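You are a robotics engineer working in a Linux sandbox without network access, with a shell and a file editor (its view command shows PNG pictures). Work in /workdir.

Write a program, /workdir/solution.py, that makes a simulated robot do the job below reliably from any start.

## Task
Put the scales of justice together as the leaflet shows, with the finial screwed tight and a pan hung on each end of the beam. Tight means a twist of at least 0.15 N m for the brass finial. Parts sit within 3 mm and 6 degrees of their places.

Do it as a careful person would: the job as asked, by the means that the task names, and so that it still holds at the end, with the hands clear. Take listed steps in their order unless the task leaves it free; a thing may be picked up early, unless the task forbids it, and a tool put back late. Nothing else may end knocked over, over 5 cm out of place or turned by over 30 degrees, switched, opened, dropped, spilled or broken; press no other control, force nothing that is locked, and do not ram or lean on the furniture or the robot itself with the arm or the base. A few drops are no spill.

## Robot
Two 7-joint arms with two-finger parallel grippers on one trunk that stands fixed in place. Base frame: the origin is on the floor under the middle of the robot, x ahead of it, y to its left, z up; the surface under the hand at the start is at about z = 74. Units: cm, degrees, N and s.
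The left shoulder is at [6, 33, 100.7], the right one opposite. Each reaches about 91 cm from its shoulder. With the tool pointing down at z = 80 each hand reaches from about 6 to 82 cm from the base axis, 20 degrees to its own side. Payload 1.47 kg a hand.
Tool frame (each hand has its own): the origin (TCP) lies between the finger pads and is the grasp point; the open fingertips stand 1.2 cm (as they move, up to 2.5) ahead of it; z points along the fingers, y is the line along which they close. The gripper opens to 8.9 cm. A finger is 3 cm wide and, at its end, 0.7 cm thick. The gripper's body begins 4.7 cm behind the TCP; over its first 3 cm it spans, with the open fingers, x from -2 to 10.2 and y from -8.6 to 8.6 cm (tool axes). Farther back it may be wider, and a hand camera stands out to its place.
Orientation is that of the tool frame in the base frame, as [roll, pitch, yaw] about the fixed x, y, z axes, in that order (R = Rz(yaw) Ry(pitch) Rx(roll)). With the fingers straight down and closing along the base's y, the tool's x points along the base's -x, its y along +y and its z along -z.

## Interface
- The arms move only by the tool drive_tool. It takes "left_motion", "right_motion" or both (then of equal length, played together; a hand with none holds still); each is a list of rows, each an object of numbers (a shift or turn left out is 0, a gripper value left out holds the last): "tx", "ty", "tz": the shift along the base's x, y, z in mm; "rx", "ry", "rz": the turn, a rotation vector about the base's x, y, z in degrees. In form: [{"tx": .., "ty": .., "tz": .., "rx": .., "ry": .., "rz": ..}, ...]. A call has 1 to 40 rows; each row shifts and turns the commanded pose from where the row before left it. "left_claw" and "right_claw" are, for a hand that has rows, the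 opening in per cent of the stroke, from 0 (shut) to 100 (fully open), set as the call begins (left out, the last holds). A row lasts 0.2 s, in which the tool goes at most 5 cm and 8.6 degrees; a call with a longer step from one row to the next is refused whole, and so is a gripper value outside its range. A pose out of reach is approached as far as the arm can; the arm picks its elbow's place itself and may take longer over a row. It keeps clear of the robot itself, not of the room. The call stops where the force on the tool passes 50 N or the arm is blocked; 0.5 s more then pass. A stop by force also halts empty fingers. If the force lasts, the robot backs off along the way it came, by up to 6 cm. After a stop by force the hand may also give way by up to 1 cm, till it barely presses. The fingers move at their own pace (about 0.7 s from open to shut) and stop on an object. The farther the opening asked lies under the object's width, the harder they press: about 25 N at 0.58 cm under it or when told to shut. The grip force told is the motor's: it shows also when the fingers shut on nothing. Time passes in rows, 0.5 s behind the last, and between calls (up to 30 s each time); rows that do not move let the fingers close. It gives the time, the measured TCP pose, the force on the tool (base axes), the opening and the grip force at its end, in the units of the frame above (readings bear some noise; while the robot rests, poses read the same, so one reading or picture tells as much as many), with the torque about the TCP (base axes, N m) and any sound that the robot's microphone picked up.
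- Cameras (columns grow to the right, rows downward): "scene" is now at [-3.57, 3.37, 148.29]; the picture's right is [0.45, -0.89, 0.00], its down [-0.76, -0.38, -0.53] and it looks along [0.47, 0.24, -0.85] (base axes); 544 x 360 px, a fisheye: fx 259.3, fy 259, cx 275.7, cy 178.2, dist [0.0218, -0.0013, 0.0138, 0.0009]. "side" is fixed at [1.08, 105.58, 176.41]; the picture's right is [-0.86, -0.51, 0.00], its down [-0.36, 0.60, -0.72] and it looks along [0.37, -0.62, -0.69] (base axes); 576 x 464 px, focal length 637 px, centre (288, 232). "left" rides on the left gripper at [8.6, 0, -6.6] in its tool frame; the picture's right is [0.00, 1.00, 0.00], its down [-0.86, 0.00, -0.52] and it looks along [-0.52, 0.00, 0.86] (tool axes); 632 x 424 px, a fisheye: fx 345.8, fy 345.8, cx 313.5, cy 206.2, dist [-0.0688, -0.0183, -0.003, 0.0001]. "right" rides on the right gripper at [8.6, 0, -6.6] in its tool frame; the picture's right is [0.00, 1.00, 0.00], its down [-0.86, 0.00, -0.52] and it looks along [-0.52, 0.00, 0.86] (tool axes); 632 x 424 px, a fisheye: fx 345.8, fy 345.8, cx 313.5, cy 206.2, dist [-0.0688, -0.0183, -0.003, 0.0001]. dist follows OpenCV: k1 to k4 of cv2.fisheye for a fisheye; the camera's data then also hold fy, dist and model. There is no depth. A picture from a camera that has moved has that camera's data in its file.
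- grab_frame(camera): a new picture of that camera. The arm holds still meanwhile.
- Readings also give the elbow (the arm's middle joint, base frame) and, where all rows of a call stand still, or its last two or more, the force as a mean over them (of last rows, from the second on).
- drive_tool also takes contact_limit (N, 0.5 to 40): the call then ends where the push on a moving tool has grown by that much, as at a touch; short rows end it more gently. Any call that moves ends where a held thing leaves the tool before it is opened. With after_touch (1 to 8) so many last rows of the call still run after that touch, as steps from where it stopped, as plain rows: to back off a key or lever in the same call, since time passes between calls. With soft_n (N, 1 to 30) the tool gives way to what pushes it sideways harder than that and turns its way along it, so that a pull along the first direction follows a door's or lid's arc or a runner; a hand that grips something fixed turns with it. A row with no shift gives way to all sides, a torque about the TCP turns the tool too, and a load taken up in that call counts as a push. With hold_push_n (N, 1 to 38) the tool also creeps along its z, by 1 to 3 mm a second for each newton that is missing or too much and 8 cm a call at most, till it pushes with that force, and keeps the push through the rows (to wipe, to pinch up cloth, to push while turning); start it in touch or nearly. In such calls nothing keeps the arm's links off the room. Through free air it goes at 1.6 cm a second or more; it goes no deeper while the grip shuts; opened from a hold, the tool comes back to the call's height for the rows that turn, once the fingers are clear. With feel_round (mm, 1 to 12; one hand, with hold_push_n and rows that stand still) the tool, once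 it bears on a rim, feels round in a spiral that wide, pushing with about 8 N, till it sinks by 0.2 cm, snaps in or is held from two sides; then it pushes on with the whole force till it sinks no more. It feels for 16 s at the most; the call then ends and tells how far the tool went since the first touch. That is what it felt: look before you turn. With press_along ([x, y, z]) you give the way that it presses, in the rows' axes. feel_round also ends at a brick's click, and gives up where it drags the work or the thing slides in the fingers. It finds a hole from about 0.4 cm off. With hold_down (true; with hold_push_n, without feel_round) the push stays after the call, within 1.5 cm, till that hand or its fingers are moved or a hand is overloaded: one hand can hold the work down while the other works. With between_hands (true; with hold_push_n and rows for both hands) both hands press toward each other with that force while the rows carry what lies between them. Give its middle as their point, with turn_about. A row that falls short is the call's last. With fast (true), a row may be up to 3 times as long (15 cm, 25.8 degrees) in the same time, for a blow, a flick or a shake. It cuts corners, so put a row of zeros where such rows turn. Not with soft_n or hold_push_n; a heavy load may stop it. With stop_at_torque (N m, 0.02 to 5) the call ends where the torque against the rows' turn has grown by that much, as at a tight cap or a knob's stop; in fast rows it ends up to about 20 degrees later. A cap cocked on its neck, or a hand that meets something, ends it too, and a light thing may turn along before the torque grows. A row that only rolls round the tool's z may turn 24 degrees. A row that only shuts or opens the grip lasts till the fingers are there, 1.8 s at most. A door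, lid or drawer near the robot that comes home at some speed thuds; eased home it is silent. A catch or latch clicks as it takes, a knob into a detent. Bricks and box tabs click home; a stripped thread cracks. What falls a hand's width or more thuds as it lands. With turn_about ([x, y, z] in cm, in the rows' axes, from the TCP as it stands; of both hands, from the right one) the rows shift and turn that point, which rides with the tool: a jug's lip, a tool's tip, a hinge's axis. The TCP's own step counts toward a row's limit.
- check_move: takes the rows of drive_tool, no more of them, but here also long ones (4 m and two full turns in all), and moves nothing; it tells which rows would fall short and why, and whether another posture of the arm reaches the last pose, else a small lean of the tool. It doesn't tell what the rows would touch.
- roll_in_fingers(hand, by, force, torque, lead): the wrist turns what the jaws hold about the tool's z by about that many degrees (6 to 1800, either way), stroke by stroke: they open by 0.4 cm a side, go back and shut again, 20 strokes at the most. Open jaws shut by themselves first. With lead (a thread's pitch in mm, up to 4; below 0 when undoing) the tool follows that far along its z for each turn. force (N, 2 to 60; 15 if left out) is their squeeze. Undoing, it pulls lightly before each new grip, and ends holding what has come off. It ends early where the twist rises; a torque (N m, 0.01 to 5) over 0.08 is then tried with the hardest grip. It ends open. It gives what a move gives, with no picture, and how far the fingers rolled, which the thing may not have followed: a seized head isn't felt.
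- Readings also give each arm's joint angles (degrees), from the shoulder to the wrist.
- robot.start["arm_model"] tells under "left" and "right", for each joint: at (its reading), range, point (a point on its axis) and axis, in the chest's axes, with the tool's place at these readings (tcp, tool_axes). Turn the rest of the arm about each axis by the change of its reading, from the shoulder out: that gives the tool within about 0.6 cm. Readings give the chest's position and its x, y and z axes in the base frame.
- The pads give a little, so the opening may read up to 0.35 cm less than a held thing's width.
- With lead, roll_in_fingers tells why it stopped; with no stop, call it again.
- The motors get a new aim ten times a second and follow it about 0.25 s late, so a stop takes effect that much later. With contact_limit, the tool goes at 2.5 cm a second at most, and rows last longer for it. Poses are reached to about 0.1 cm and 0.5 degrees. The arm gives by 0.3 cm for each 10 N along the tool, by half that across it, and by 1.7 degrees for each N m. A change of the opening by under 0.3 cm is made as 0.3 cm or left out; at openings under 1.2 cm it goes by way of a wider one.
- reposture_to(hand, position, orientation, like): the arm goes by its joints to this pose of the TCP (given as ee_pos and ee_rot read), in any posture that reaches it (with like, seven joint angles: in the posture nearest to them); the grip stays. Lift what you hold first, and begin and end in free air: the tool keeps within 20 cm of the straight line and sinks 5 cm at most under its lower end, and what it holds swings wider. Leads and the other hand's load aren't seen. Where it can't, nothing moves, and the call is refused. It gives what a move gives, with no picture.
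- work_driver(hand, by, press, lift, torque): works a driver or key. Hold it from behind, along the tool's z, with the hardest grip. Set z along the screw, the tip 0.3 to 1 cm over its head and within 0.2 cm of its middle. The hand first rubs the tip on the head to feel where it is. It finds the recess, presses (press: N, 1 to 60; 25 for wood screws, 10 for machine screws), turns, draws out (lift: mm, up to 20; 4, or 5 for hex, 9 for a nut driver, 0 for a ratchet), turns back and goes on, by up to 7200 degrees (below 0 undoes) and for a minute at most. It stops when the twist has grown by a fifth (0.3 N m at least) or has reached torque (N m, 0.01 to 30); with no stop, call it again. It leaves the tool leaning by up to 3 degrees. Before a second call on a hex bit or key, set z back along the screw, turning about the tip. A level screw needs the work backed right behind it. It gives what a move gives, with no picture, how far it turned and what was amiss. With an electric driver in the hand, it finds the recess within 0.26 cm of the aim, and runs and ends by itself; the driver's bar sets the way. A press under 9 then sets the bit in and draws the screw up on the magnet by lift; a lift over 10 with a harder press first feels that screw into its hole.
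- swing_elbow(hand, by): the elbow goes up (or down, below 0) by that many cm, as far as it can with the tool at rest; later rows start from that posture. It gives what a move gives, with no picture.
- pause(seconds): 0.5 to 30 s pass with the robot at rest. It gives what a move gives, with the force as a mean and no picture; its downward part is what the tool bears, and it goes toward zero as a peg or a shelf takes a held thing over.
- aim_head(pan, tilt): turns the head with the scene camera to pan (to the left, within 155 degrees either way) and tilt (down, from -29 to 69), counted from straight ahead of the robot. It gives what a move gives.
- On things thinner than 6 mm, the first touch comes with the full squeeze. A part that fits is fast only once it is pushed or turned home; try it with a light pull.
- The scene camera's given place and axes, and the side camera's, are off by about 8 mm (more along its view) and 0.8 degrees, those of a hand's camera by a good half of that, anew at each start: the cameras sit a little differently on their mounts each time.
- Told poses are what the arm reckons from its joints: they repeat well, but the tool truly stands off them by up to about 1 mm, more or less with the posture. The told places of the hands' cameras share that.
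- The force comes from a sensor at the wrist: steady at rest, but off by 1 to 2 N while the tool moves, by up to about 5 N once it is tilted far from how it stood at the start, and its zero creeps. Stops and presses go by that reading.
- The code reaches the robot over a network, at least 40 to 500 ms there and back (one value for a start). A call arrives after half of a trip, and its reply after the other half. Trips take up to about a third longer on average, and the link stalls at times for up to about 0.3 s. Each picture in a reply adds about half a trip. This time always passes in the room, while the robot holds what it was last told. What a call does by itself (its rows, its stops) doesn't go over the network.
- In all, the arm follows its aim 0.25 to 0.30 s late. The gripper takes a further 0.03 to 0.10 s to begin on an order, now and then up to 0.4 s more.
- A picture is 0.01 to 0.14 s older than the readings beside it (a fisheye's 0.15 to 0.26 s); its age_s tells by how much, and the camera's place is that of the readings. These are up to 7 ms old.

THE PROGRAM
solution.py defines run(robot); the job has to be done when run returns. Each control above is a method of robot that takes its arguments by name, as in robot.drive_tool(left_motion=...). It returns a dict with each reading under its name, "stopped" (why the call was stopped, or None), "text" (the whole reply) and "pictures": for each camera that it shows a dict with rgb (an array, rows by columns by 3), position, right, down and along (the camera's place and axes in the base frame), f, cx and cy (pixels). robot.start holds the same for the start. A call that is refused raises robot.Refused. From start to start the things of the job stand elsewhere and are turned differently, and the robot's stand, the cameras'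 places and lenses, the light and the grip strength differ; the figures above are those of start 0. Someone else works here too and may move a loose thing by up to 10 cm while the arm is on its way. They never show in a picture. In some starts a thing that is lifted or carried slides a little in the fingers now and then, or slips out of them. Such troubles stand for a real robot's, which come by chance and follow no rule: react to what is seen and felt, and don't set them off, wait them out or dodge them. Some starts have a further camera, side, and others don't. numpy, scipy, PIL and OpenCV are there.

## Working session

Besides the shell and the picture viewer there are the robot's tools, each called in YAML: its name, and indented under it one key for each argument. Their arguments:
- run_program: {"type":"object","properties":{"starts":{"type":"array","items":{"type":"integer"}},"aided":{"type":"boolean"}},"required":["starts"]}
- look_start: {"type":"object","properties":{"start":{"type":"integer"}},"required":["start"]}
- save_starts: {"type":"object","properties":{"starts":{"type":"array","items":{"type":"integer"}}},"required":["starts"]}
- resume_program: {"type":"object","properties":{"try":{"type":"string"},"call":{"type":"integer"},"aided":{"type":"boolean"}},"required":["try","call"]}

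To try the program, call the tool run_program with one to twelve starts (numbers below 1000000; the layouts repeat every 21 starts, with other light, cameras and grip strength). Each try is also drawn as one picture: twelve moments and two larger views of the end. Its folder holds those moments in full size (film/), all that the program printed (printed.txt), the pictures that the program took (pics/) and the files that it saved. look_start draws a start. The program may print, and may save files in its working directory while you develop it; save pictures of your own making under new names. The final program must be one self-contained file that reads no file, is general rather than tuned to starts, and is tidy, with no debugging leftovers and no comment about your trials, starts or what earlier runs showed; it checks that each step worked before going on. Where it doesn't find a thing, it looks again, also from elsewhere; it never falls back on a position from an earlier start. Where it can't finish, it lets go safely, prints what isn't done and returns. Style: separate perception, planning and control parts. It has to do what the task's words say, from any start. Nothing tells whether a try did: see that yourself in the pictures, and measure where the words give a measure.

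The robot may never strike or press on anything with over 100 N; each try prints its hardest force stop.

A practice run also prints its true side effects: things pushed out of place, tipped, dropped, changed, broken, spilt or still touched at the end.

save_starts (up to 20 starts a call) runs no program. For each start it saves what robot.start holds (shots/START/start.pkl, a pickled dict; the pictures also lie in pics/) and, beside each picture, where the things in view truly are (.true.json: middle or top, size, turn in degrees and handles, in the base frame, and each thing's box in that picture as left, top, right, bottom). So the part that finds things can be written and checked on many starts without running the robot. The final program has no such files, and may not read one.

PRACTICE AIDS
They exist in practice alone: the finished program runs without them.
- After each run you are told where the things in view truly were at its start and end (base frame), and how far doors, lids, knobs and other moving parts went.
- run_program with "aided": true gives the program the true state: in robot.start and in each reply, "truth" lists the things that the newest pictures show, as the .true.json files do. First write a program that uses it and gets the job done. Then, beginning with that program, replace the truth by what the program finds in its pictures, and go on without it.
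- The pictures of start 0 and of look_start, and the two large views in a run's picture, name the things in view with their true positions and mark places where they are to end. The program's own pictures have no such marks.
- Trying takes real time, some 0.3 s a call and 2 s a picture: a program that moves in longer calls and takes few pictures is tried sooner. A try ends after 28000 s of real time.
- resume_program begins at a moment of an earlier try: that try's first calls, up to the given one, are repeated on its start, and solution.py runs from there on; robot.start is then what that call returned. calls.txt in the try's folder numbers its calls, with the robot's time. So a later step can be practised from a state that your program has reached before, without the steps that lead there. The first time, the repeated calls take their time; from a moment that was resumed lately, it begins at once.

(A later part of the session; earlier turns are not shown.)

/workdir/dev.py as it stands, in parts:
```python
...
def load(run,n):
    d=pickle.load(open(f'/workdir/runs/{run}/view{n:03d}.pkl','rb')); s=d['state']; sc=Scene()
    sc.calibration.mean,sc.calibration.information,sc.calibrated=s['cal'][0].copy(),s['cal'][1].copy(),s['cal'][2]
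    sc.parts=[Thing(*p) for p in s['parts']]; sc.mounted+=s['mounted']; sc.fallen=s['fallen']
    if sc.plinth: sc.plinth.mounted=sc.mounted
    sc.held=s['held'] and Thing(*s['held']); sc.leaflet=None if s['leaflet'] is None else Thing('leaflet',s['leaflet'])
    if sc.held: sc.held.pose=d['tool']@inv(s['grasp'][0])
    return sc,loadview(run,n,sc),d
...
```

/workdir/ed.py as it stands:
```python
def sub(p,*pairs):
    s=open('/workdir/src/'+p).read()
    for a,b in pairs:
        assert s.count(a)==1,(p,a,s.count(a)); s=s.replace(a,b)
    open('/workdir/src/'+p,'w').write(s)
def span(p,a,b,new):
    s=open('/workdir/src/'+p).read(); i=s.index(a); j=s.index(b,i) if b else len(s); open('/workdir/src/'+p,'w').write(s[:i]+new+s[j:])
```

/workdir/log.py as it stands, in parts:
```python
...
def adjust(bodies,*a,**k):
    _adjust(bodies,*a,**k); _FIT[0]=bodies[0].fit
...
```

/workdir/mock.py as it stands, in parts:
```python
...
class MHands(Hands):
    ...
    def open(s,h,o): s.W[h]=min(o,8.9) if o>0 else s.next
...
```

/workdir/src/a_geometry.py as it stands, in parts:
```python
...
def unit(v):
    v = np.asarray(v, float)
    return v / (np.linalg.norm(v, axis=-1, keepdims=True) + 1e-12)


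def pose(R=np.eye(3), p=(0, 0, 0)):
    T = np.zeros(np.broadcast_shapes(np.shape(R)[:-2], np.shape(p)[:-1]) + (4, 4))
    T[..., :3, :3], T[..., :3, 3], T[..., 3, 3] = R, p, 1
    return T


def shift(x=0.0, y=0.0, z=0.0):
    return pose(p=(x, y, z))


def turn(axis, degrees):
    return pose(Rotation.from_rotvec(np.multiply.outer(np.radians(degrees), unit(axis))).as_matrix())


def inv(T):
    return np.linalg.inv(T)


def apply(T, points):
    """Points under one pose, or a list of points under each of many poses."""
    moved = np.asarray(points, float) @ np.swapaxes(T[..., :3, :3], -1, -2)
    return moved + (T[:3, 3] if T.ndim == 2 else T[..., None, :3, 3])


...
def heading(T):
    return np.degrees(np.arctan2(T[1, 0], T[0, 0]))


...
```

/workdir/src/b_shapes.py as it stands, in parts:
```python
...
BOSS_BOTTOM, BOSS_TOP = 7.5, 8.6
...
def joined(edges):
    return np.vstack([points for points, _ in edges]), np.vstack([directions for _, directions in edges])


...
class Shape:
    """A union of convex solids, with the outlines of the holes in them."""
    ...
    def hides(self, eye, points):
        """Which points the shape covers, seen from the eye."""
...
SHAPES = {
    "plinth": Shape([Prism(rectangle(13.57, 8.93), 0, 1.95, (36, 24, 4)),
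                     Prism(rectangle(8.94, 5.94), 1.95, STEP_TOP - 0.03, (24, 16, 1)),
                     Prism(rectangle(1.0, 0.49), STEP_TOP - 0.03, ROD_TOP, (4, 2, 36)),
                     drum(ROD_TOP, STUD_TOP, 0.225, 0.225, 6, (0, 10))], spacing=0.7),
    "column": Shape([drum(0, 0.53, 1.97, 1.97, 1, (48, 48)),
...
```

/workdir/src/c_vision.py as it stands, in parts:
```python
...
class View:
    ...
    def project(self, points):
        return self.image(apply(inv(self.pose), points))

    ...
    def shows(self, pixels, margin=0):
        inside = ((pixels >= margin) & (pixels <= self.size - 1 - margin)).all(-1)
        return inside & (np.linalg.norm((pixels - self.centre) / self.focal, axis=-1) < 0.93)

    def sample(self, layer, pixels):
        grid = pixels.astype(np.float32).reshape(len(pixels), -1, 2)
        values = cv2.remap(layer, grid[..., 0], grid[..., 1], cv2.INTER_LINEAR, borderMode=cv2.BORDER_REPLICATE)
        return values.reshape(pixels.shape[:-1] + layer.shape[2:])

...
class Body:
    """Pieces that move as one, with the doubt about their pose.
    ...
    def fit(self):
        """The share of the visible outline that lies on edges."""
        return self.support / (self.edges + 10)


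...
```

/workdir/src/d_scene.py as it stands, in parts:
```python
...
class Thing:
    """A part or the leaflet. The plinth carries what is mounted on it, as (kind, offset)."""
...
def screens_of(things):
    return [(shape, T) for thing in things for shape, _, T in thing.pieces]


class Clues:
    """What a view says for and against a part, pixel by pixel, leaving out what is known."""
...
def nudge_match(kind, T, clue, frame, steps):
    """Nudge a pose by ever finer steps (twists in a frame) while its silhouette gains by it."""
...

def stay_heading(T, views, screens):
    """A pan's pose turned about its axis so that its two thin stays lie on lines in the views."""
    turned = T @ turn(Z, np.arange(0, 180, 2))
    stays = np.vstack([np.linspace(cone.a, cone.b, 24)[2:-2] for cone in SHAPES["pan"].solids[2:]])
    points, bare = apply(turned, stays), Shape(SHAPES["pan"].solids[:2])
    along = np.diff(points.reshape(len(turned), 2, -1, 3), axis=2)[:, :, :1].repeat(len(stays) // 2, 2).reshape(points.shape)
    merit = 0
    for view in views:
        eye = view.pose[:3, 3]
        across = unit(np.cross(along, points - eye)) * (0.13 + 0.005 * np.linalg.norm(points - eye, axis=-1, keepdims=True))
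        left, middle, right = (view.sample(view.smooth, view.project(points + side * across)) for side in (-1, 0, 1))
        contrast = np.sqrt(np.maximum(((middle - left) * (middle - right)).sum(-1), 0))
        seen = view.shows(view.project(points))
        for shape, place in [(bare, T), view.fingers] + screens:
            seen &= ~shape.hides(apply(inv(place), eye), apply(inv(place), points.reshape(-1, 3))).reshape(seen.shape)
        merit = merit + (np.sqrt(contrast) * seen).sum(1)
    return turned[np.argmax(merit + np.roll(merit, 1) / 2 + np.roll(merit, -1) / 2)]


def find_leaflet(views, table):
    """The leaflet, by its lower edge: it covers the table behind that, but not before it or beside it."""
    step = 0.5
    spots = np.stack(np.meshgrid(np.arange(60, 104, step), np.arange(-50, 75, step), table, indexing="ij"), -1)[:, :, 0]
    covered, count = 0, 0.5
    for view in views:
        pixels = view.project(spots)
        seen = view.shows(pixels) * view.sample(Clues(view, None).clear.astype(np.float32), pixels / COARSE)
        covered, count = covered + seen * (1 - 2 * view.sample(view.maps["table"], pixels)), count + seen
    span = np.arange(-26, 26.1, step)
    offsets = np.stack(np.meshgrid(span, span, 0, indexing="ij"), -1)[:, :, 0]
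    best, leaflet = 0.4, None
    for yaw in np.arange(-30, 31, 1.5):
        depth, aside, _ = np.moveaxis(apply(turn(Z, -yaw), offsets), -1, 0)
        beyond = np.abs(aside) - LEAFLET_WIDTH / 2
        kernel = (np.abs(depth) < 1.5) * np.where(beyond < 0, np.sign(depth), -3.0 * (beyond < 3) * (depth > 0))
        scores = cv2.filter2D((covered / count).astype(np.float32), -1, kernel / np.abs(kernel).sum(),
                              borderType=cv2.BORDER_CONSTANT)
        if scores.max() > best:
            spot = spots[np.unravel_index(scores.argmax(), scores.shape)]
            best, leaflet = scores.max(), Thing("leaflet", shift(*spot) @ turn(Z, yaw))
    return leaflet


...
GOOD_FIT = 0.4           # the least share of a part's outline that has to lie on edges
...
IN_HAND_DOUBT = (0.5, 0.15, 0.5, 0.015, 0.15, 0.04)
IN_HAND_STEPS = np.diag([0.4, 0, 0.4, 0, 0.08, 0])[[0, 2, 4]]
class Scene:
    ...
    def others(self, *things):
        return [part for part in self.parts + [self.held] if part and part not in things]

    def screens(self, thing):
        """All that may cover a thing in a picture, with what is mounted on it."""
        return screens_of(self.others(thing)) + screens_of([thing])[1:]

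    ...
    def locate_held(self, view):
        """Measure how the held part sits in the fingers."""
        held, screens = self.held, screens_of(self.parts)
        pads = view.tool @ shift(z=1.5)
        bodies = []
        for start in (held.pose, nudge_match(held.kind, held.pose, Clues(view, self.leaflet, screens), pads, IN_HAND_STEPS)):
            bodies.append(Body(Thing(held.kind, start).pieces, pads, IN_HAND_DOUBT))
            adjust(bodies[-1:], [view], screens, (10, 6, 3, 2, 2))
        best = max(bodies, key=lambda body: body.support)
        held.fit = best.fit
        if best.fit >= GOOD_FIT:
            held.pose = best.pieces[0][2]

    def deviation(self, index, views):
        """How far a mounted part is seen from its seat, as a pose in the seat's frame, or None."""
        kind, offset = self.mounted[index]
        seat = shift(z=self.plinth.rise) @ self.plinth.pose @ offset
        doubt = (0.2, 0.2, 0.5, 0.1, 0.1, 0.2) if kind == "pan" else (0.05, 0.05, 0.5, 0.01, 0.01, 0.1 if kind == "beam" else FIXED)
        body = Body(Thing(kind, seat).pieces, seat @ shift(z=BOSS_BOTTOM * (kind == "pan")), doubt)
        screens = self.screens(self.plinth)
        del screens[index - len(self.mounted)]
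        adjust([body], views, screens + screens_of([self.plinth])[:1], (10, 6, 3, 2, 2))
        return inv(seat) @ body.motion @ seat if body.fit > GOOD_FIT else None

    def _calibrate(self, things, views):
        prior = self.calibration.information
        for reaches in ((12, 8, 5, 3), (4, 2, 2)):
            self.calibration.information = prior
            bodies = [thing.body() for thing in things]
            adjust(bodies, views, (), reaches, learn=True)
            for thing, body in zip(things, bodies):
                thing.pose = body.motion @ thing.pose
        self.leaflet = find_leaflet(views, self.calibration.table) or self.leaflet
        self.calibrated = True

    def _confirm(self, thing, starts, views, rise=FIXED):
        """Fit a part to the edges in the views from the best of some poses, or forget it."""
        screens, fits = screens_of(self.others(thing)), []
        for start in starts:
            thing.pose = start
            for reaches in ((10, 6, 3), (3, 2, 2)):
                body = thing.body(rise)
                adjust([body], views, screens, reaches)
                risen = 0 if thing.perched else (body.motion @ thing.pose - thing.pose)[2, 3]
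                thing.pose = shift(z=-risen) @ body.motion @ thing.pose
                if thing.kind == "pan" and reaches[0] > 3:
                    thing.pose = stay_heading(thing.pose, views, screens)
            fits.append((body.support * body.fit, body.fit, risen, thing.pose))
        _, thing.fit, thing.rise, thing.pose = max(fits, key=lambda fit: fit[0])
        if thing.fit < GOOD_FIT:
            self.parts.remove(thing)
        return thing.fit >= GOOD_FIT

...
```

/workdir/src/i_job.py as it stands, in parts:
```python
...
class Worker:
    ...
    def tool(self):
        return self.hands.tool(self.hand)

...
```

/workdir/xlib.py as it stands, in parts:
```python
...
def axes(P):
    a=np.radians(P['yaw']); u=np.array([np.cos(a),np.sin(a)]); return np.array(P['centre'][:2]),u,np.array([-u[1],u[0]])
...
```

```bash
cd /workdir && sed -n 330,540p src/i_job.py; cat log.py mock.py dev.py ed.py show.sh
```

```text
    def undone(self):
        return STEPS[len(self.scene.mounted) + self.tight + self.inspected:]

    def start(self):
        for self.hand in HANDS:
            self.park(routed=False)

    def free_seats(self, kind, *without):
        plinth = self.scene.plinth
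        if not plinth or kind != self.undone()[0]:
            return []
        return [site for site in seats(plinth, kind) if self.space(plinth, *without).admits(kind, site, 0.8)]

    def survey(self):
        """Look the table over, from more and more places while something is missing."""
        scene, views = self.scene, []
        for lookouts in LOOKOUTS:
            views += self.tour(lookouts)
            scene.survey(views)
            if not scene.missing and all(part.fit > SURE_FIT for part in scene.parts if part.kind in scene.fallen):
                return
        if scene.plinth:
            views += self.tour(self.round_plinth())
            kind = self.undone()[0]
            sites = seats(scene.plinth, kind) if kind in PARTS else []
            scene.search(views, [(kind, site.pose) for site in sites])
            for part in scene.others():
                if part.kind == kind and part.perched:
                    self.take_as_mounted(part, sites)
        if scene.missing:
            raise Trouble("not found: " + ", ".join(scene.missing))

    def take_as_mounted(self, part, sites):
        """A part that has fallen right onto its seat stays there."""
        for site in sites:
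            if any(in_place(inv(site.pose) @ T) for T in part.pose @ symmetries(part.kind)):
                self.scene.parts.remove(part)
                self.scene.mounted.append((part.kind, inv(self.scene.plinth.pose) @ site.pose))
                return

    def measure(self, index):
        """How far a mounted part is from its seat, seen from here and, if it seems off, from other sides."""
        deviation = self.scene.deviation(index, [self.look_at_plinth()])
        if not in_place(deviation):
            views = self.tour(self.round_plinth())
            if not views or not self.scene.locate_plinth(views):
                raise Surprise("the plinth is not where it was")
            deviation = self.scene.deviation(index, views)
        return deviation

    def check_seat(self, index):
        """Make sure that a part is in its place; one that is not will be looked for and mounted anew."""
        kind, deviation = self.scene.mounted[index][0], self.measure(index)
        if not in_place(deviation, 1.4 if kind == "pan" else 1):
            del self.scene.mounted[index]
            self.scene.fallen.add(kind)
            raise Surprise(f"the {kind} is not seen in its place")
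        distance, angle = apart(deviation, np.eye(4))
        print(f"the {kind} sits {10 * distance:.1f} mm and {angle:.1f} degrees from its place")

    def carry_out(self, thing, move):
        self.setbacks = 0
        self.pick(thing, move)
        self.deliver(move.site)

    def deliver(self, site):
        if site.rest is None:
            self.mount(self.free_seats(self.scene.held.kind))
            self.check_seat(len(self.scene.mounted) - 1)
        elif site.way:
            self.put_down(site)
        else:
            self.drag(site)

    def slide_plinth(self, suits=lambda plinth: True):
        """The shortest slide of the plinth to where it suits and the rest of the job is easy, or None."""
        plinth, bare = self.scene.plinth, self.space(*self.scene.parts)
        return self.planner.drag(plinth, self.space(plinth),
                                 lambda moved: suits(moved) and self.planner.workable(moved, bare, 3.5))

    def prepare(self):
        """A thing that should be moved before the next step, and the move, or None.

        That is the plinth if it is out of easy reach, or a part that the growing scales would shield."""
        plinth, bare = self.scene.plinth, self.space(*self.scene.parts)
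        if self.approved is None or apart(self.approved, plinth.pose)[0] > 1:
            move = None if self.planner.workable(plinth, bare, 6) else self.slide_plinth()
            if move:
                return plinth, move
            self.approved = plinth.pose
        for kind, model in list(stages(plinth))[1:]:
            for thing in self.scene.parts:
                if thing.kind == kind and not self.planner.takeable(thing, bare.plus(model)):
                    move = self.planner.choose(thing, [], self.space(thing))
                    if move:
                        return thing, move
        return None

    def fetch(self, kind):
        """A part of this kind and the first move that brings it to its seat, else something that makes room for it."""
        things = [thing for thing in self.scene.parts if thing.kind == kind]
        options = [(thing, self.free_seats(kind, thing)) for thing in things]
        options = [(thing, sites and self.planner.choose(thing, sites, self.space(thing))) for thing, sites in options]
        options = [(thing, move) for thing, move in options if move]
        if options:
            return min(options, key=lambda option: option[1].cost)
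        for thing in things:
            for other, move in self.ways_to_make_room(thing):
                if move:
                    return other, move
        raise Trouble(f"the {kind} is out of reach")

    def ways_to_make_room(self, thing):
        """Draw a part nearer, or clear away what stands close to it or to its seat."""
        plinth, space = self.scene.plinth, self.space(thing)
        takeable = self.planner.takeable(thing, space)
        if not takeable:
            yield thing, self.planner.drag(thing, space, lambda moved: self.planner.takeable(moved, space, 2))
        centre = (plinth if takeable else thing).middle
        for other in sorted(self.scene.others(thing), key=lambda other: np.linalg.norm((other.middle - centre)[:2])):
            if other is plinth and not takeable:
                rest = self.space(thing, plinth)
                yield plinth, self.slide_plinth(lambda moved: self.planner.takeable(thing, rest.plus(moved), 4))
            elif other is not plinth and np.linalg.norm((other.middle - centre)[:2]) < 25:
                yield other, self.planner.choose(other, [], self.space(other))
        yield plinth, self.slide_plinth()

    def go_on_holding(self, to_seat):
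        """Find a new way for the part that is still in the hand."""
        held = self.scene.held
        self.back_off()
        sites = self.free_seats(held.kind) if to_seat and not self.scene.missing else []
        move = self.planner.choose(held, sites, self.space(), (self.hand, self.grasp))
        if move is None:
            return self.drop_off()
        self.deliver(move.site)

    def drop_off(self):
        """Set the held part down on the freest spot, however it may come to rest."""
        held, space = self.scene.held, self.space()
        site = self.planner.spare_sites(held.kind, space)[0]
        self.travel(hand_down(site.pose[:3, 3] + 20 * Z))
        self.hands.straight(self.hand, hand_down(site.pose[:3, 3] + 3 * Z), 0.4, contact_limit=FEELER)
        self.scene.forget(held)
        self.let_go(self.grasp.width + PLAY)

    def tighten(self):
        """Screw the finial home. If it turns stiff while it is still high, it is undone for a new try."""
        mounted, index = self.scene.mounted, STEPS.index("finial")
        stiff = self.screw_finial()
        mounted[index] = "finial", shift(z=FINIAL_SEAT)
        if not in_place(self.measure(index)):
            mounted[index] = "finial", shift(z=THREAD_TOP)
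            if stiff:
                self.loosen_finial()
            if self.measure(index) is None:
                self.check_seat(index)
            raise Trouble("the finial has not gone down its thread")
        if not stiff:
            raise Trouble("the finial is not tight")
        print(f"the finial is home and bears a twist of over {TIGHT} N m")
        self.tight = True

    def inspect(self):
        lookouts = self.round_plinth()
        self.tour({hand: places[1:2] for hand, places in lookouts.items()})
        for index in (3, 4):
            self.check_seat(index)
        self.inspected = True

    def step(self):
        if self.scene.held:
            self.go_on_holding(self.setbacks < 3)
        elif self.scene.missing:
            self.survey()
        elif self.undone()[0] == "inspection":
            self.inspect()
        elif job := self.prepare():
            self.carry_out(*job)
        elif self.undone()[0] == "tightening":
            self.tighten()
        else:
            self.carry_out(*self.fetch(self.undone()[0]))

    def attempt(self, action, *arguments):
        self.intent = None
        try:
            action(*arguments)
        except Trouble as trouble:
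            print(trouble)
            self.setbacks += 1
            if self.intent and not isinstance(trouble, Surprise):
                self.planner.shunned.append(self.intent)

    def work(self):
        self.attempt(self.start)
        tries = Counter()
        while self.undone() and tries[self.undone()] < PATIENCE:
            tries[self.undone()] += 1
            self.attempt(self.step)
        for _ in range(3):
            if self.scene.held:
                self.attempt(self.go_on_holding, False)
        self.attempt(self.park)
        print("Not done: " + ", ".join(self.undone()) if self.undone() else "The scales are put together.")


def run(robot):
    Job(robot).work()


# ---- development logging ----
import sys,pickle,time,os,traceback
np.set_printoptions(precision=2,suppress=True,linewidth=200)
def _snap(job):
    sc=job.scene
    return dict(parts=[(p.kind,p.pose,p.perched) for p in sc.parts],mounted=list(sc.mounted),held=sc.held and (sc.held.kind,sc.held.pose),leaflet=sc.leaflet and sc.leaflet.pose,
      cal=(sc.calibration.mean.copy(),sc.calibration.information.copy(),sc.calibrated),fallen=set(sc.fallen),grasp=job.grasp and tuple(job.grasp),tight=job.tight,hand=job.hand)
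_call=Hands.call
def _logged(self,control,**a):
    self.n=getattr(self,'n',0)+1
    try: r=_call(self,control,**a)
    except Trouble as e: print('   #%d REFUSED'%self.n,e); raise
    if control in('pause','grab_frame'): return r
    h=a.get('hand') or ('left' if 'left_motion' in a else 'right')
    o={k:(len(v) if k.endswith('motion') else np.round(v,1).tolist() if k!='hand' else v) for k,v in a.items() if k not in('like','orientation')}
    extra=' | '.join(l for l in r['text'].split('\n') if l and not l.startswith(('left_','right_','chest','head','time_s','truth','[','{')))[:400] if (r['stopped'] or control!='drive_tool' or 'feel_round' in a) else ''
    print('   #%d t=%.0f %s %s -> p%s r%s F%s T%s w%.2f J%s %s'%(self.n,r['time_s'],control[:5],o,r[h+'_ee_pos'],r[h+'_ee_rot'],r[h+'_contact_force'],r[h+'_wrist_torque'][2],r[h+'_grip_width'],np.round(r[h+'_joint angles']).astype(int).tolist(),extra),flush=True)
    return r
Hands.call=_logged
_picture=Hands.picture
def _pic(self,hand):
    self.last_picture=_picture(self,hand); return self.last_picture
Hands.picture=_pic
_view=Job.view
def _v(self):
    v=_view(self); self.nv=getattr(self,'nv',0)+1
    p=dict(self.hands.last_picture); p['rgb']=cv2.imencode('.png',np.ascontiguousarray(p['rgb']))[1]
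    pickle.dump(dict(picture=p,hand=self.hand,tool=self.tool,opening=self.hands.opening(self.hand),state=_snap(self),truth=self.hands.readings.get('truth'),call=self.hands.n),open('view%03d.pkl'%self.nv,'wb'))
    print('  view',self.nv,'call',self.hands.n); return v
Job.view=_v
def _wrap(cls,name,fmt):
    f=getattr(cls,name)
    def g(self,*a,**k):
        t=time.time(); r=f(self,*a,**k); print('  %s (%.1fs) %s'%(name,time.time()-t,fmt(self,a,r)),flush=True); return r
    setattr(cls,name,g)
def _p(T): return '%s yaw %.1f lean %.1f'%(T[:3,3],heading(T),lean(T))
_wrap(Scene,'survey',lambda s,a,r:'; '.join(p.kind+' '+_p(p.pose) for p in s.parts+[s.leaflet] if p)+' cal %s'%s.calibration.mean)
_wrap(Scene,'search',lambda s,a,r:'; '.join(p.kind+' '+_p(p.pose)+' perched %s fit %.2f'%(p.perched,p.fit) for p in s.parts))
_wrap(Scene,'_confirm',lambda s,a,r:'%s %s %s fit %.2f rise %.2f'%(a[0].kind,r,_p(a[0].pose),a[0].fit,a[0].rise))
_wrap(Scene,'locate_held',lambda s,a,r:'%s in tool %s fit %.2f'%(_p(s.held.pose),(inv(a[0].tool)@s.held.pose)[:3,3],s.held.fit))
_wrap(Scene,'deviation',lambda s,a,r:'%s %s fit %.2f'%(s.mounted[a[0]][0],r is not None and _p(r),_FIT[0]))
_mv=lambda s,a,r: r and '%s cost %.1f %s w%.2f tool %s tilt %.0f -> %s %s'%(a[0].kind,r.cost,r.hand,r.grasp.width,r.tool[:3,3],180-lean(r.tool),'seat' if r.site.rest is None else 'table',_p(r.site.pose))
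_wrap(Planner,'choose',_mv); _wrap(Planner,'drag',_mv)
_wrap(Planner,'route',lambda s,a,r:'to %s: %s'%(a[3][:3,3],r is not None and len(r)))
_wrap(Planner,'workable',lambda s,a,r:'%s %s'%(_p(a[0].pose),r))
_FIT=[0]; _adjust=adjust
def adjust(bodies,*a,**k):
    _adjust(bodies,*a,**k); _FIT[0]=bodies[0].fit
_print=print
def run(robot):
    real=sys.stdout; sys.stdout=open('out.txt','w')
    try: Job(robot).work()
    except Exception: print(traceback.format_exc())
    sys.stdout.close(); sys.stdout=real
    print(''.join(l for l in open('out.txt') if not l.startswith('  ')))
"""Offline kinematic mock: perfect perception, random drops and moves."""
import os; os.environ['OMP_NUM_THREADS']='1'; os.environ['OPENBLAS_NUM_THREADS']='1'
exec(open('/workdir/dev.py').read())
import traceback
def layout(n):
    st=pickle.load(open(f'/workdir/shots/{n}/start.pkl','rb'))
    if os.path.exists(f'/workdir/layouts.pkl'): return st,pickle.load(open('/workdir/layouts.pkl','rb'))[n]
    raise SystemExit('no layouts')
class MHands(Hands):
    def __init__(s,job,start):
        s.job=job; s.readings=start; s.T={h:Hands.tool(s,h) for h in HANDS}; s.J={h:Hands.joints(s,h) for h in HANDS}; s.W={h:8.9 for h in HANDS}; s.next=0; s.time=0
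    def tool(s,h): return s.T[h].copy()
    def joints(s,h): return s.J[h].copy()
    def opening(s,h): return s.W[h]
    def follow(s,h,path,step=3.5,**o):
        job=s.job; arm=job.planner.arms[h]
        pts=np.vstack([line(a,b) for a,b in zip([s.T[h]]+list(path),path)])
        drop=None
        if job.scene.held and len(path)>6 and job.drops>0 and job.rng.random()<job.pdrop: drop=job.rng.integers(2,len(pts))
        near=job.space().hand_gap(pts,s.W[h]).min()
        if near<-0.05: job.note('  HAND HITS %.2f %s'%(near,traceback.extract_stack()[-3].name+'/'+traceback.extract_stack()[-2].name))
        for i,T in enumerate(pts):
            J=arm.follow(T[None],s.J[h])
            if J is None: J=arm.follow(np.array([T,T,T]),s.J[h]) 
            if J is None: job.note('  SHORT',traceback.extract_stack()[-3].name,traceback.extract_stack()[-2].name,T[:3,3].round(1),s.J[h].round(),arm.stretch(T).round(1)); return 'short'
            s.J[h]=J[-1]; s.T[h]=T.copy()
            if i==drop:
                job.drops-=1; s.W[h]=0; job.fall(job.scene.held,T@inv(job.grasp.tool)); return 'left'
    def reposture(s,h,g,j): s.T[h]=g.copy(); s.J[h]=j.copy()
    def open(s,h,o): s.W[h]=min(o,8.9) if o>0 else s.next
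    def feel(s,h): pass
    def screw(s,*a): return True
    def bears_twist(s,*a): return True
class MScene(Scene):
    def survey(s,views):
        s.parts+=s.hidden; s.hidden=[]
        for p in s.parts: p.mounted=s.mounted if p.kind=='plinth' else []
    def update(s,v): pass
    def locate(s,t,v,rise=0): return t in s.parts
    def locate_plinth(s,v): return True
    def locate_held(s,v): pass
    def deviation(s,i,v): return np.eye(4)
class MJob(Job):
    def __init__(s,n,seed=0,drops=0,moves=0,verbose=False):
        st,parts=layout(n)
        class R: start=st
        Job.__init__(s,R); s.hands=MHands(s,st); s.scene=MScene(); s.rng=np.random.default_rng(seed*100+n)
        s.scene.hidden=[Thing(k,T.copy()) for k,T in parts if k!='leaflet']; s.scene.leaflet=Thing('leaflet',dict(parts)['leaflet'])
        s.drops,s.moves,s.pdrop,s.notes,s.verbose=drops,moves,0.3,[],verbose; s.picks=0
    def note(s,*a):
        s.notes.append(' '.join(map(str,a)))
        if s.verbose: _print(*a,flush=True)
    def view(s): return None
    def valid(s,t):
        c=t.cloud
        return Space([p for p in s.scene.parts+s.scene.hidden+[s.scene.leaflet] if p is not t],74).distance(c).min()>0.3 and 25<t.middle[0] and -50<t.middle[1]<70
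    def fall(s,thing,T):
        t=Thing(thing.kind,T); at=t.middle
        if t.kind=='plinth': t.mounted=s.scene.mounted
        while True:
            att=RESTS[t.kind][s.rng.integers(len(RESTS[t.kind]))][0]
            t.pose=shift(*(at[:2]+s.rng.normal(0,4,2)),74)@turn(Z,s.rng.uniform(0,360))@resting(t.kind,att)
            if s.valid(t): break
        s.scene.hidden.append(t); s.note('  FALLS',t.kind,t.middle.round(1),'lean %.0f'%lean(t.pose))
    def pick(s,thing,move):
        s.hands.next=move.grasp.width; s.picks+=1
        if s.moves and s.rng.random()<0.3:
            s.moves-=1; T=thing.pose
            while True:
                a=s.rng.uniform(0,7); thing.pose=shift(9*np.cos(a),9*np.sin(a))@T
                if s.valid(thing): break
            s.note('  MOVED',thing.kind,thing.middle.round(1))
        if s.verbose: _print('  pick',thing.kind,move.hand,'cost %.1f tilt %.0f w %.1f'%(move.cost,180-lean(move.tool),move.grasp.width),move.tool[:3,3].round(1),'->','seat' if move.site.rest is None else 'table',move.site.pose[:3,3].round(1),'lean %.0f'%lean(move.site.pose))
        Job.pick(s,thing,move)
    def lower(s,goal,beyond=0.7):
        s.hands.straight(s.hand,goal); return 0.0
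    def drop_off(s):
        h=s.scene.held; Job.drop_off(s); s.fall(h,s.tool)
_print=print
def trial(n,**k):
    global print
    job=MJob(n,**k); t=time.time()
    print=lambda *a: None if str(a[0]).startswith(('the column sits','the beam sits','the pan sits','the finial sits','the finial is home')) else job.note(*a)
    try: job.work()
    except Exception: job.note(traceback.format_exc())
    print=_print
    from itertools import groupby
    _print(n,k,'%.0fs'%(time.time()-t),'picks',job.picks,'|',' | '.join(m.strip()+('' if c==1 else ' x%d'%c) for m,c in [(m,len(list(g))) for m,g in groupby(job.notes)])[:1500],flush=True)
    return job
if __name__=='__main__':
    a=sys.argv
    for n in eval(a[1]): trial(n,**eval('dict(%s)'%(a[2] if len(a)>2 else '')))
import pickle,glob,json,time,sys
for f in sorted(glob.glob('/workdir/src/*.py')): exec(compile(open(f).read(),f,'exec'))
sys.path.insert(0,'/workdir')
from mont import *
np.set_printoptions(precision=3,suppress=True,linewidth=170)
def overlay(view,pieces,box=True,size=620,screens=(),camera=None):
    cam=view.pose if camera is None else camera; pts=[];found=[]
    hands=[view.fingers]
    for i,p in enumerate(pieces):
        t=Trace(view,cam,p,[(s,T) for j,(s,_,T) in enumerate(pieces) if j!=i]+list(screens)+(hands if p[1]!='dark' else []),2)
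        if len(t.pixels)==0: continue
        o,w=t.offsets(np.zeros(2),1.7); pts.append(t.pixels); found.append((t.pixels+t.normals*o[:,None])[w>0])
    if not pts: return view.rgb
    pts=np.vstack(pts); found=np.vstack(found)
    lo=np.maximum(pts.min(0)-10,0).astype(int); hi=np.minimum(pts.max(0)+10,view.size).astype(int)
    if not box: lo=np.zeros(2,int); hi=view.size
    k=min(8,size/max(hi-lo)); im=zoom(view.rgb,k,(*lo,*hi))
    for P,c in ((found,(0,255,0)),(pts,(255,0,0))):
        for a in P: cv2.circle(im,tuple(((a-lo+.5)*k-.5).round().astype(int).tolist()),1,c,-1)
    return im
NAMES={'marble plinth':'plinth','reeded column':'column','balance beam':'beam','hanging pan':'pan','brass finial':'finial'}
def report(sc,truth):
    for t in truth:
        if t['name'] not in NAMES: print('  ',t); continue
        k=NAMES[t['name']]; c=[p for p in sc.parts if p.kind==k]
        if not c: print('  MISSING',k); continue
        p=min(c,key=lambda p:np.linalg.norm(p.middle-t['centre']))
        yaw=heading(p.pose) if k!='finial' else np.degrees(np.arctan2(p.pose[1,2],p.pose[0,2]))
        print('  ',k,(p.middle-t['centre']).round(2),round((yaw-t['yaw']+90)%180-90,1) if k!='column' else '',round(getattr(p,'fit',0),2),end=';')
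    print()
def load(run,n):
    d=pickle.load(open(f'/workdir/runs/{run}/view{n:03d}.pkl','rb')); s=d['state']; sc=Scene()
    sc.calibration.mean,sc.calibration.information,sc.calibrated=s['cal'][0].copy(),s['cal'][1].copy(),s['cal'][2]
    sc.parts=[Thing(*p) for p in s['parts']]; sc.mounted+=s['mounted']; sc.fallen=s['fallen']
    if sc.plinth: sc.plinth.mounted=sc.mounted
    sc.held=s['held'] and Thing(*s['held']); sc.leaflet=None if s['leaflet'] is None else Thing('leaflet',s['leaflet'])
    if sc.held: sc.held.pose=d['tool']@inv(s['grasp'][0])
    return sc,loadview(run,n,sc),d
def loadview(run,n,sc):
    d=pickle.load(open(f'/workdir/runs/{run}/view{n:03d}.pkl','rb'))
    p=dict(d['picture']); p['rgb']=cv2.imdecode(p['rgb'],1)
    return View(d['hand'],p,sc.calibration,d['tool'],d['opening'])
def planner(n=0): return Planner(pickle.load(open(f'/workdir/shots/{n}/start.pkl','rb')))
def space(sc,*wo): return Space([t for t in sc.parts+[sc.leaflet] if t and t not in wo],sc.calibration.table)
def sub(p,*pairs):
    s=open('/workdir/src/'+p).read()
    for a,b in pairs:
        assert s.count(a)==1,(p,a,s.count(a)); s=s.replace(a,b)
    open('/workdir/src/'+p,'w').write(s)
def span(p,a,b,new):
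    s=open('/workdir/src/'+p).read(); i=s.index(a); j=s.index(b,i) if b else len(s); open('/workdir/src/'+p,'w').write(s[:i]+new+s[j:])
#!/bin/bash
# usage: show.sh run from to [width]
grep -v "route (" runs/$1/out.txt | sed -e "s/'\(left\|right\)_motion'/\1/; s/left joints allow[^|]*|\?//; s/right joints allow[^|]*|\?//; s/; the commanded pose is now the measured one//; s/'contact_limit'/cl/; s/'\(left\|right\)_claw'/claw/" | sed -n "$2,$3p" | cut -c1-${4:-200}
```

```bash
cd /workdir && cat t.py; echo -------; cat t2.py; ls -la /tmp/pans*.pkl; nproc; cat mont.py
```

```text
from dev import *
cases=[]
for run in sorted(glob.glob('runs/02[12]_start*')):
    run=run[5:]
    for f in sorted(glob.glob(f'runs/{run}/view*.pkl')):
        n=int(f[-7:-4]); d=pickle.load(open(f,'rb')); s=d['state']
        if not s['cal'][2]: continue
        tr=[t for t in d['truth'] or [] if t['name']=='hanging pan' and t['tilt']<5]
        cam=np.array(d['picture']['position'])
        tr=[t for t in tr if np.linalg.norm(cam-t['centre'])<27]
        if not tr: continue
        sc,v,d=load(run,n)
        for t in tr:
            T=shift(*t['centre'])@turn(Z,t['yaw'])@shift(z=-4.3)
            if not v.shows(v.project(T[:3,3])): continue
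            scr=[(sh,P) for sh,P in screens_of(sc.others()) if np.linalg.norm(P[:3,3]-T[:3,3])>2]
            b=Body(Thing('pan',T).pieces,T@shift(z=5),(.3,.3,.3,.03,.03,FIXED)); adjust([b],[v],scr,(10,6,3,2))
            if b.fit>0.5: cases.append((run,n,b.pieces[0][2],'held' if sc.held and sc.held.kind=='pan' and np.linalg.norm(sc.held.pose[:3,3]-T[:3,3])<2 else 'hung' if T[2,3]>78 else 'table'))
print(len(cases)); pickle.dump(cases,open('/tmp/pans.pkl','wb'))
-------
import pickle,numpy as np
D=pickle.load(open('/tmp/pans2.pkl','rb')); A=np.arange(-90,90,1.)
def sm(m): return m+np.roll(m,1)*.7+np.roll(m,-1)*.7
def old(l,m,r,s): return sm((np.sqrt(np.sqrt(np.maximum(((m-l)*(m-r)).sum(-1),0)))*s).sum(1))
def dark(l,m,r,s,p=.5,b=0):
    c=np.maximum((np.minimum(l,r)-m).mean(-1),0); return sm(((c**p-b)*s).sum(1))
def mix(l,m,r,s,p=.5,b=0,w=.4):
    d=np.maximum((np.minimum(l,r)-m),0); br=np.maximum(m-np.maximum(l,r),0)
    c=np.linalg.norm(d+w*br,axis=-1); return sm(((np.maximum(c-b,0)**p)*s).sum(1))
def mixb(l,m,r,s,p=.5,w=.4):
    d=np.maximum((np.minimum(l,r)-m),0); br=np.maximum(m-np.maximum(l,r),0)
    c=np.linalg.norm(d+w*br,axis=-1)**p; base=np.median(c[s]) if s.any() else 0; return sm(((c-base)*s).sum(1))
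for name,f in [('old',old),('dark',dark),('dark1',lambda *a:dark(*a,p=1)),('mix',mix),('mix b4',lambda *a:mix(*a,b=4)),('mix b8',lambda *a:mix(*a,b=8)),('mix b8 w1',lambda *a:mix(*a,b=8,w=1)),('mix b6 p.7',lambda *a:mix(*a,b=6,p=.7)),('mixb',mixb)]:
    res={};bad=[]
    for run,n,state,l,m,r,s in D:
        M=f(*[x.astype(np.float32) for x in (l,m,r)],s)
        e=A[M.argmax()]; e2=A[(M*(1+.6*np.exp(-.5*((A-6)/12)**2))).argmax()]; e3=A[(M*(np.abs(A-6)<20)).argmax()]
        res.setdefault(state,[]).append((e,e2,e3))
        if abs(e3)>2.5: bad.append((run[-2:],n,state,int(e3),int(s[90].sum())))
    print(name,{k:(len(v),(np.abs(v)>2.5).sum(0).tolist()) for k,v in res.items()}); print('    ',bad[:12])
-rw-r--r-- 1 agent agent    38081 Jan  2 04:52 /tmp/pans.pkl
-rw-r--r-- 1 agent agent 30270862 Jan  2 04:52 /tmp/pans2.pkl
2
import sys,pickle,cv2,numpy as np
def montage(ims,cols,out):
    h=max(i.shape[0] for i in ims); w=max(i.shape[1] for i in ims)
    ims=[np.pad(i,((0,h-i.shape[0]),(0,w-i.shape[1]),(0,0))) for i in ims]
    while len(ims)%cols: ims.append(np.zeros_like(ims[0]))
    cv2.imwrite(out,np.vstack([np.hstack(ims[i:i+cols]) for i in range(0,len(ims),cols)])[:,:,::-1])
def zoom(im,k,box=None):
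    if box: im=im[max(0,box[1]):box[3],max(0,box[0]):box[2]]
    return cv2.resize(im,None,fx=k,fy=k,interpolation=cv2.INTER_CUBIC)
```

```bash
cd /workdir && cat > t.py <<'EOF'
from ed import *
span('d_scene.py','def stay_heading','def find_leaflet','''def stay_heading(T, views, screens, span):
    """A pan's pose turned about its axis, by up to span degrees, till its two thin stays lie on lines in the views."""
    angles = np.arange(-span, span + 1)
    turned, bare = T @ turn(Z, angles), Shape(SHAPES["pan"].solids[:2])
    stays = [(np.linspace(cone.a, cone.b, 24)[2:-2], np.tile(cone.axes[2], (20, 1))) for cone in SHAPES["pan"].solids[2:]]
    points, along = joined(stays)
    points, along = apply(turned, points), apply(pose(turned[:, :3, :3]), along)
    merit = 0
    for view in views:
        eye = view.pose[:3, 3]
        across = unit(np.cross(along, points - eye)) * (0.13 + 0.005 * np.linalg.norm(points - eye, axis=-1, keepdims=True))
        left, middle, right = (view.sample(view.smooth, view.project(points + side * across)) for side in (-1, 0, 1))
        dark, bright = np.minimum(left, right) - middle, middle - np.maximum(left, right)
        contrast = np.linalg.norm(np.maximum(dark, 0) + 0.4 * np.maximum(bright, 0), axis=-1)
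        seen = view.shows(view.project(points))
        for shape, place in [(bare, T), view.fingers] + screens:
            seen &= ~shape.hides(apply(inv(place), eye), apply(inv(place), points.reshape(-1, 3))).reshape(seen.shape)
        merit = merit + (np.sqrt(np.maximum(contrast - 4, 0)) * seen).sum(1)
    merit = np.convolve(merit, (0.7, 1, 0.7), "same")
    return turned[np.argmax(merit * (1 + 0.3 * np.exp(-(angles / 20) ** 2)))] if merit.max() > 50 else T


def fit_near(kind, T, frame, doubt, views, screens):
    """A part fitted close to a pose, and its body. A pan is then turned by its stays and fitted again."""
    body = Body(Thing(kind, T).pieces, frame, doubt)
    adjust([body], views, screens, (10, 6, 3, 2, 2))
    if kind == "pan":
        T = stay_heading(body.motion @ T, views, screens, 25)
        body = Body(Thing(kind, T).pieces, frame, doubt)
        adjust([body], views, screens, (2, 2))
    return body.motion @ T, body


''')
span('d_scene.py','        bodies = []\n        for start in (held.pose','    def deviation','''        nudged = nudge_match(held.kind, held.pose, Clues(view, self.leaflet, screens), pads, IN_HAND_STEPS)
        T, body = max((fit_near(held.kind, start, pads, IN_HAND_DOUBT, [view], screens) for start in (held.pose, nudged)),
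                      key=lambda fit: fit[1].support)
        held.pose, held.fit = T if body.fit >= GOOD_FIT else held.pose, body.fit

''')
span('d_scene.py','        body = Body(Thing(kind, seat).pieces','    def _calibrate','''        screens = self.screens(self.plinth)
        del screens[index - len(self.mounted)]
        T, body = fit_near(kind, seat, seat @ shift(z=BOSS_BOTTOM * (kind == "pan")), doubt, views,
                           screens + screens_of([self.plinth])[:1])
        return inv(seat) @ T if body.fit > GOOD_FIT else None

''')
sub('d_scene.py',('stay_heading(thing.pose, views, screens)','stay_heading(thing.pose, views, screens, 90)'))
EOF
python t.py && cat > t2.py <<'EOF'
from dev import *
cases=pickle.load(open('/tmp/pans.pkl','rb')); rng=np.random.default_rng(0); res={}
for run,n,T,state in cases:
    sc,v,d=load(run,n)
    scr=[(sh,P) for sh,P in screens_of(sc.others()) if np.linalg.norm(P[:3,3]-T[:3,3])>2]
    e0=rng.choice([0,8,-12,18])
    S=T@turn(Z,e0)
    if state=='held':
        F,b=fit_near('pan',S,v.tool@shift(z=1.5),IN_HAND_DOUBT,[v],scr)
    elif state=='hung':
        F,b=fit_near('pan',S,S@shift(z=BOSS_BOTTOM),(0.2, 0.2, 0.5, 0.1, 0.1, 0.2),[v],scr)
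    else:
        t=Thing('pan',S); sc.parts=[p for p in sc.parts if np.linalg.norm(p.pose[:3,3]-T[:3,3])>2]+[t]; sc._confirm(t,[S],[v]); F=t.pose; b=t
    e=(heading(inv(T)@F)+90)%180-90
    res.setdefault(state,[]).append(e)
    if abs(e)>2.5: print(run,n,state,e0,round(e,1),round(b.fit,2))
for k,v in res.items(): print(k,len(v),np.percentile(np.abs(v),[50,80,90,95]))
EOF
time python t2.py
```

```text
021_start23 17 table 18 14.2 0.77
021_start32 41 hung -12 -31.7 0.7
022_start27 33 hung 18 18.0 0.76
022_start28 18 table 0 2.8 0.81
022_start34 12 table -12 -12.0 0.52
022_start34 17 table -12 -6.0 0.9
022_start34 49 hung 8 23.1 0.74
022_start36 38 table 8 4.4 0.72
022_start36 40 table 18 18.2 0.64
table 57 [0.433 0.694 2.104 7.22 ]
held 60 [0.484 0.9   1.132 1.246]
hung 104 [0.55  1.378 1.701 2.142]
real	0m18.448s
user	0m18.286s
sys	0m0.214s
```

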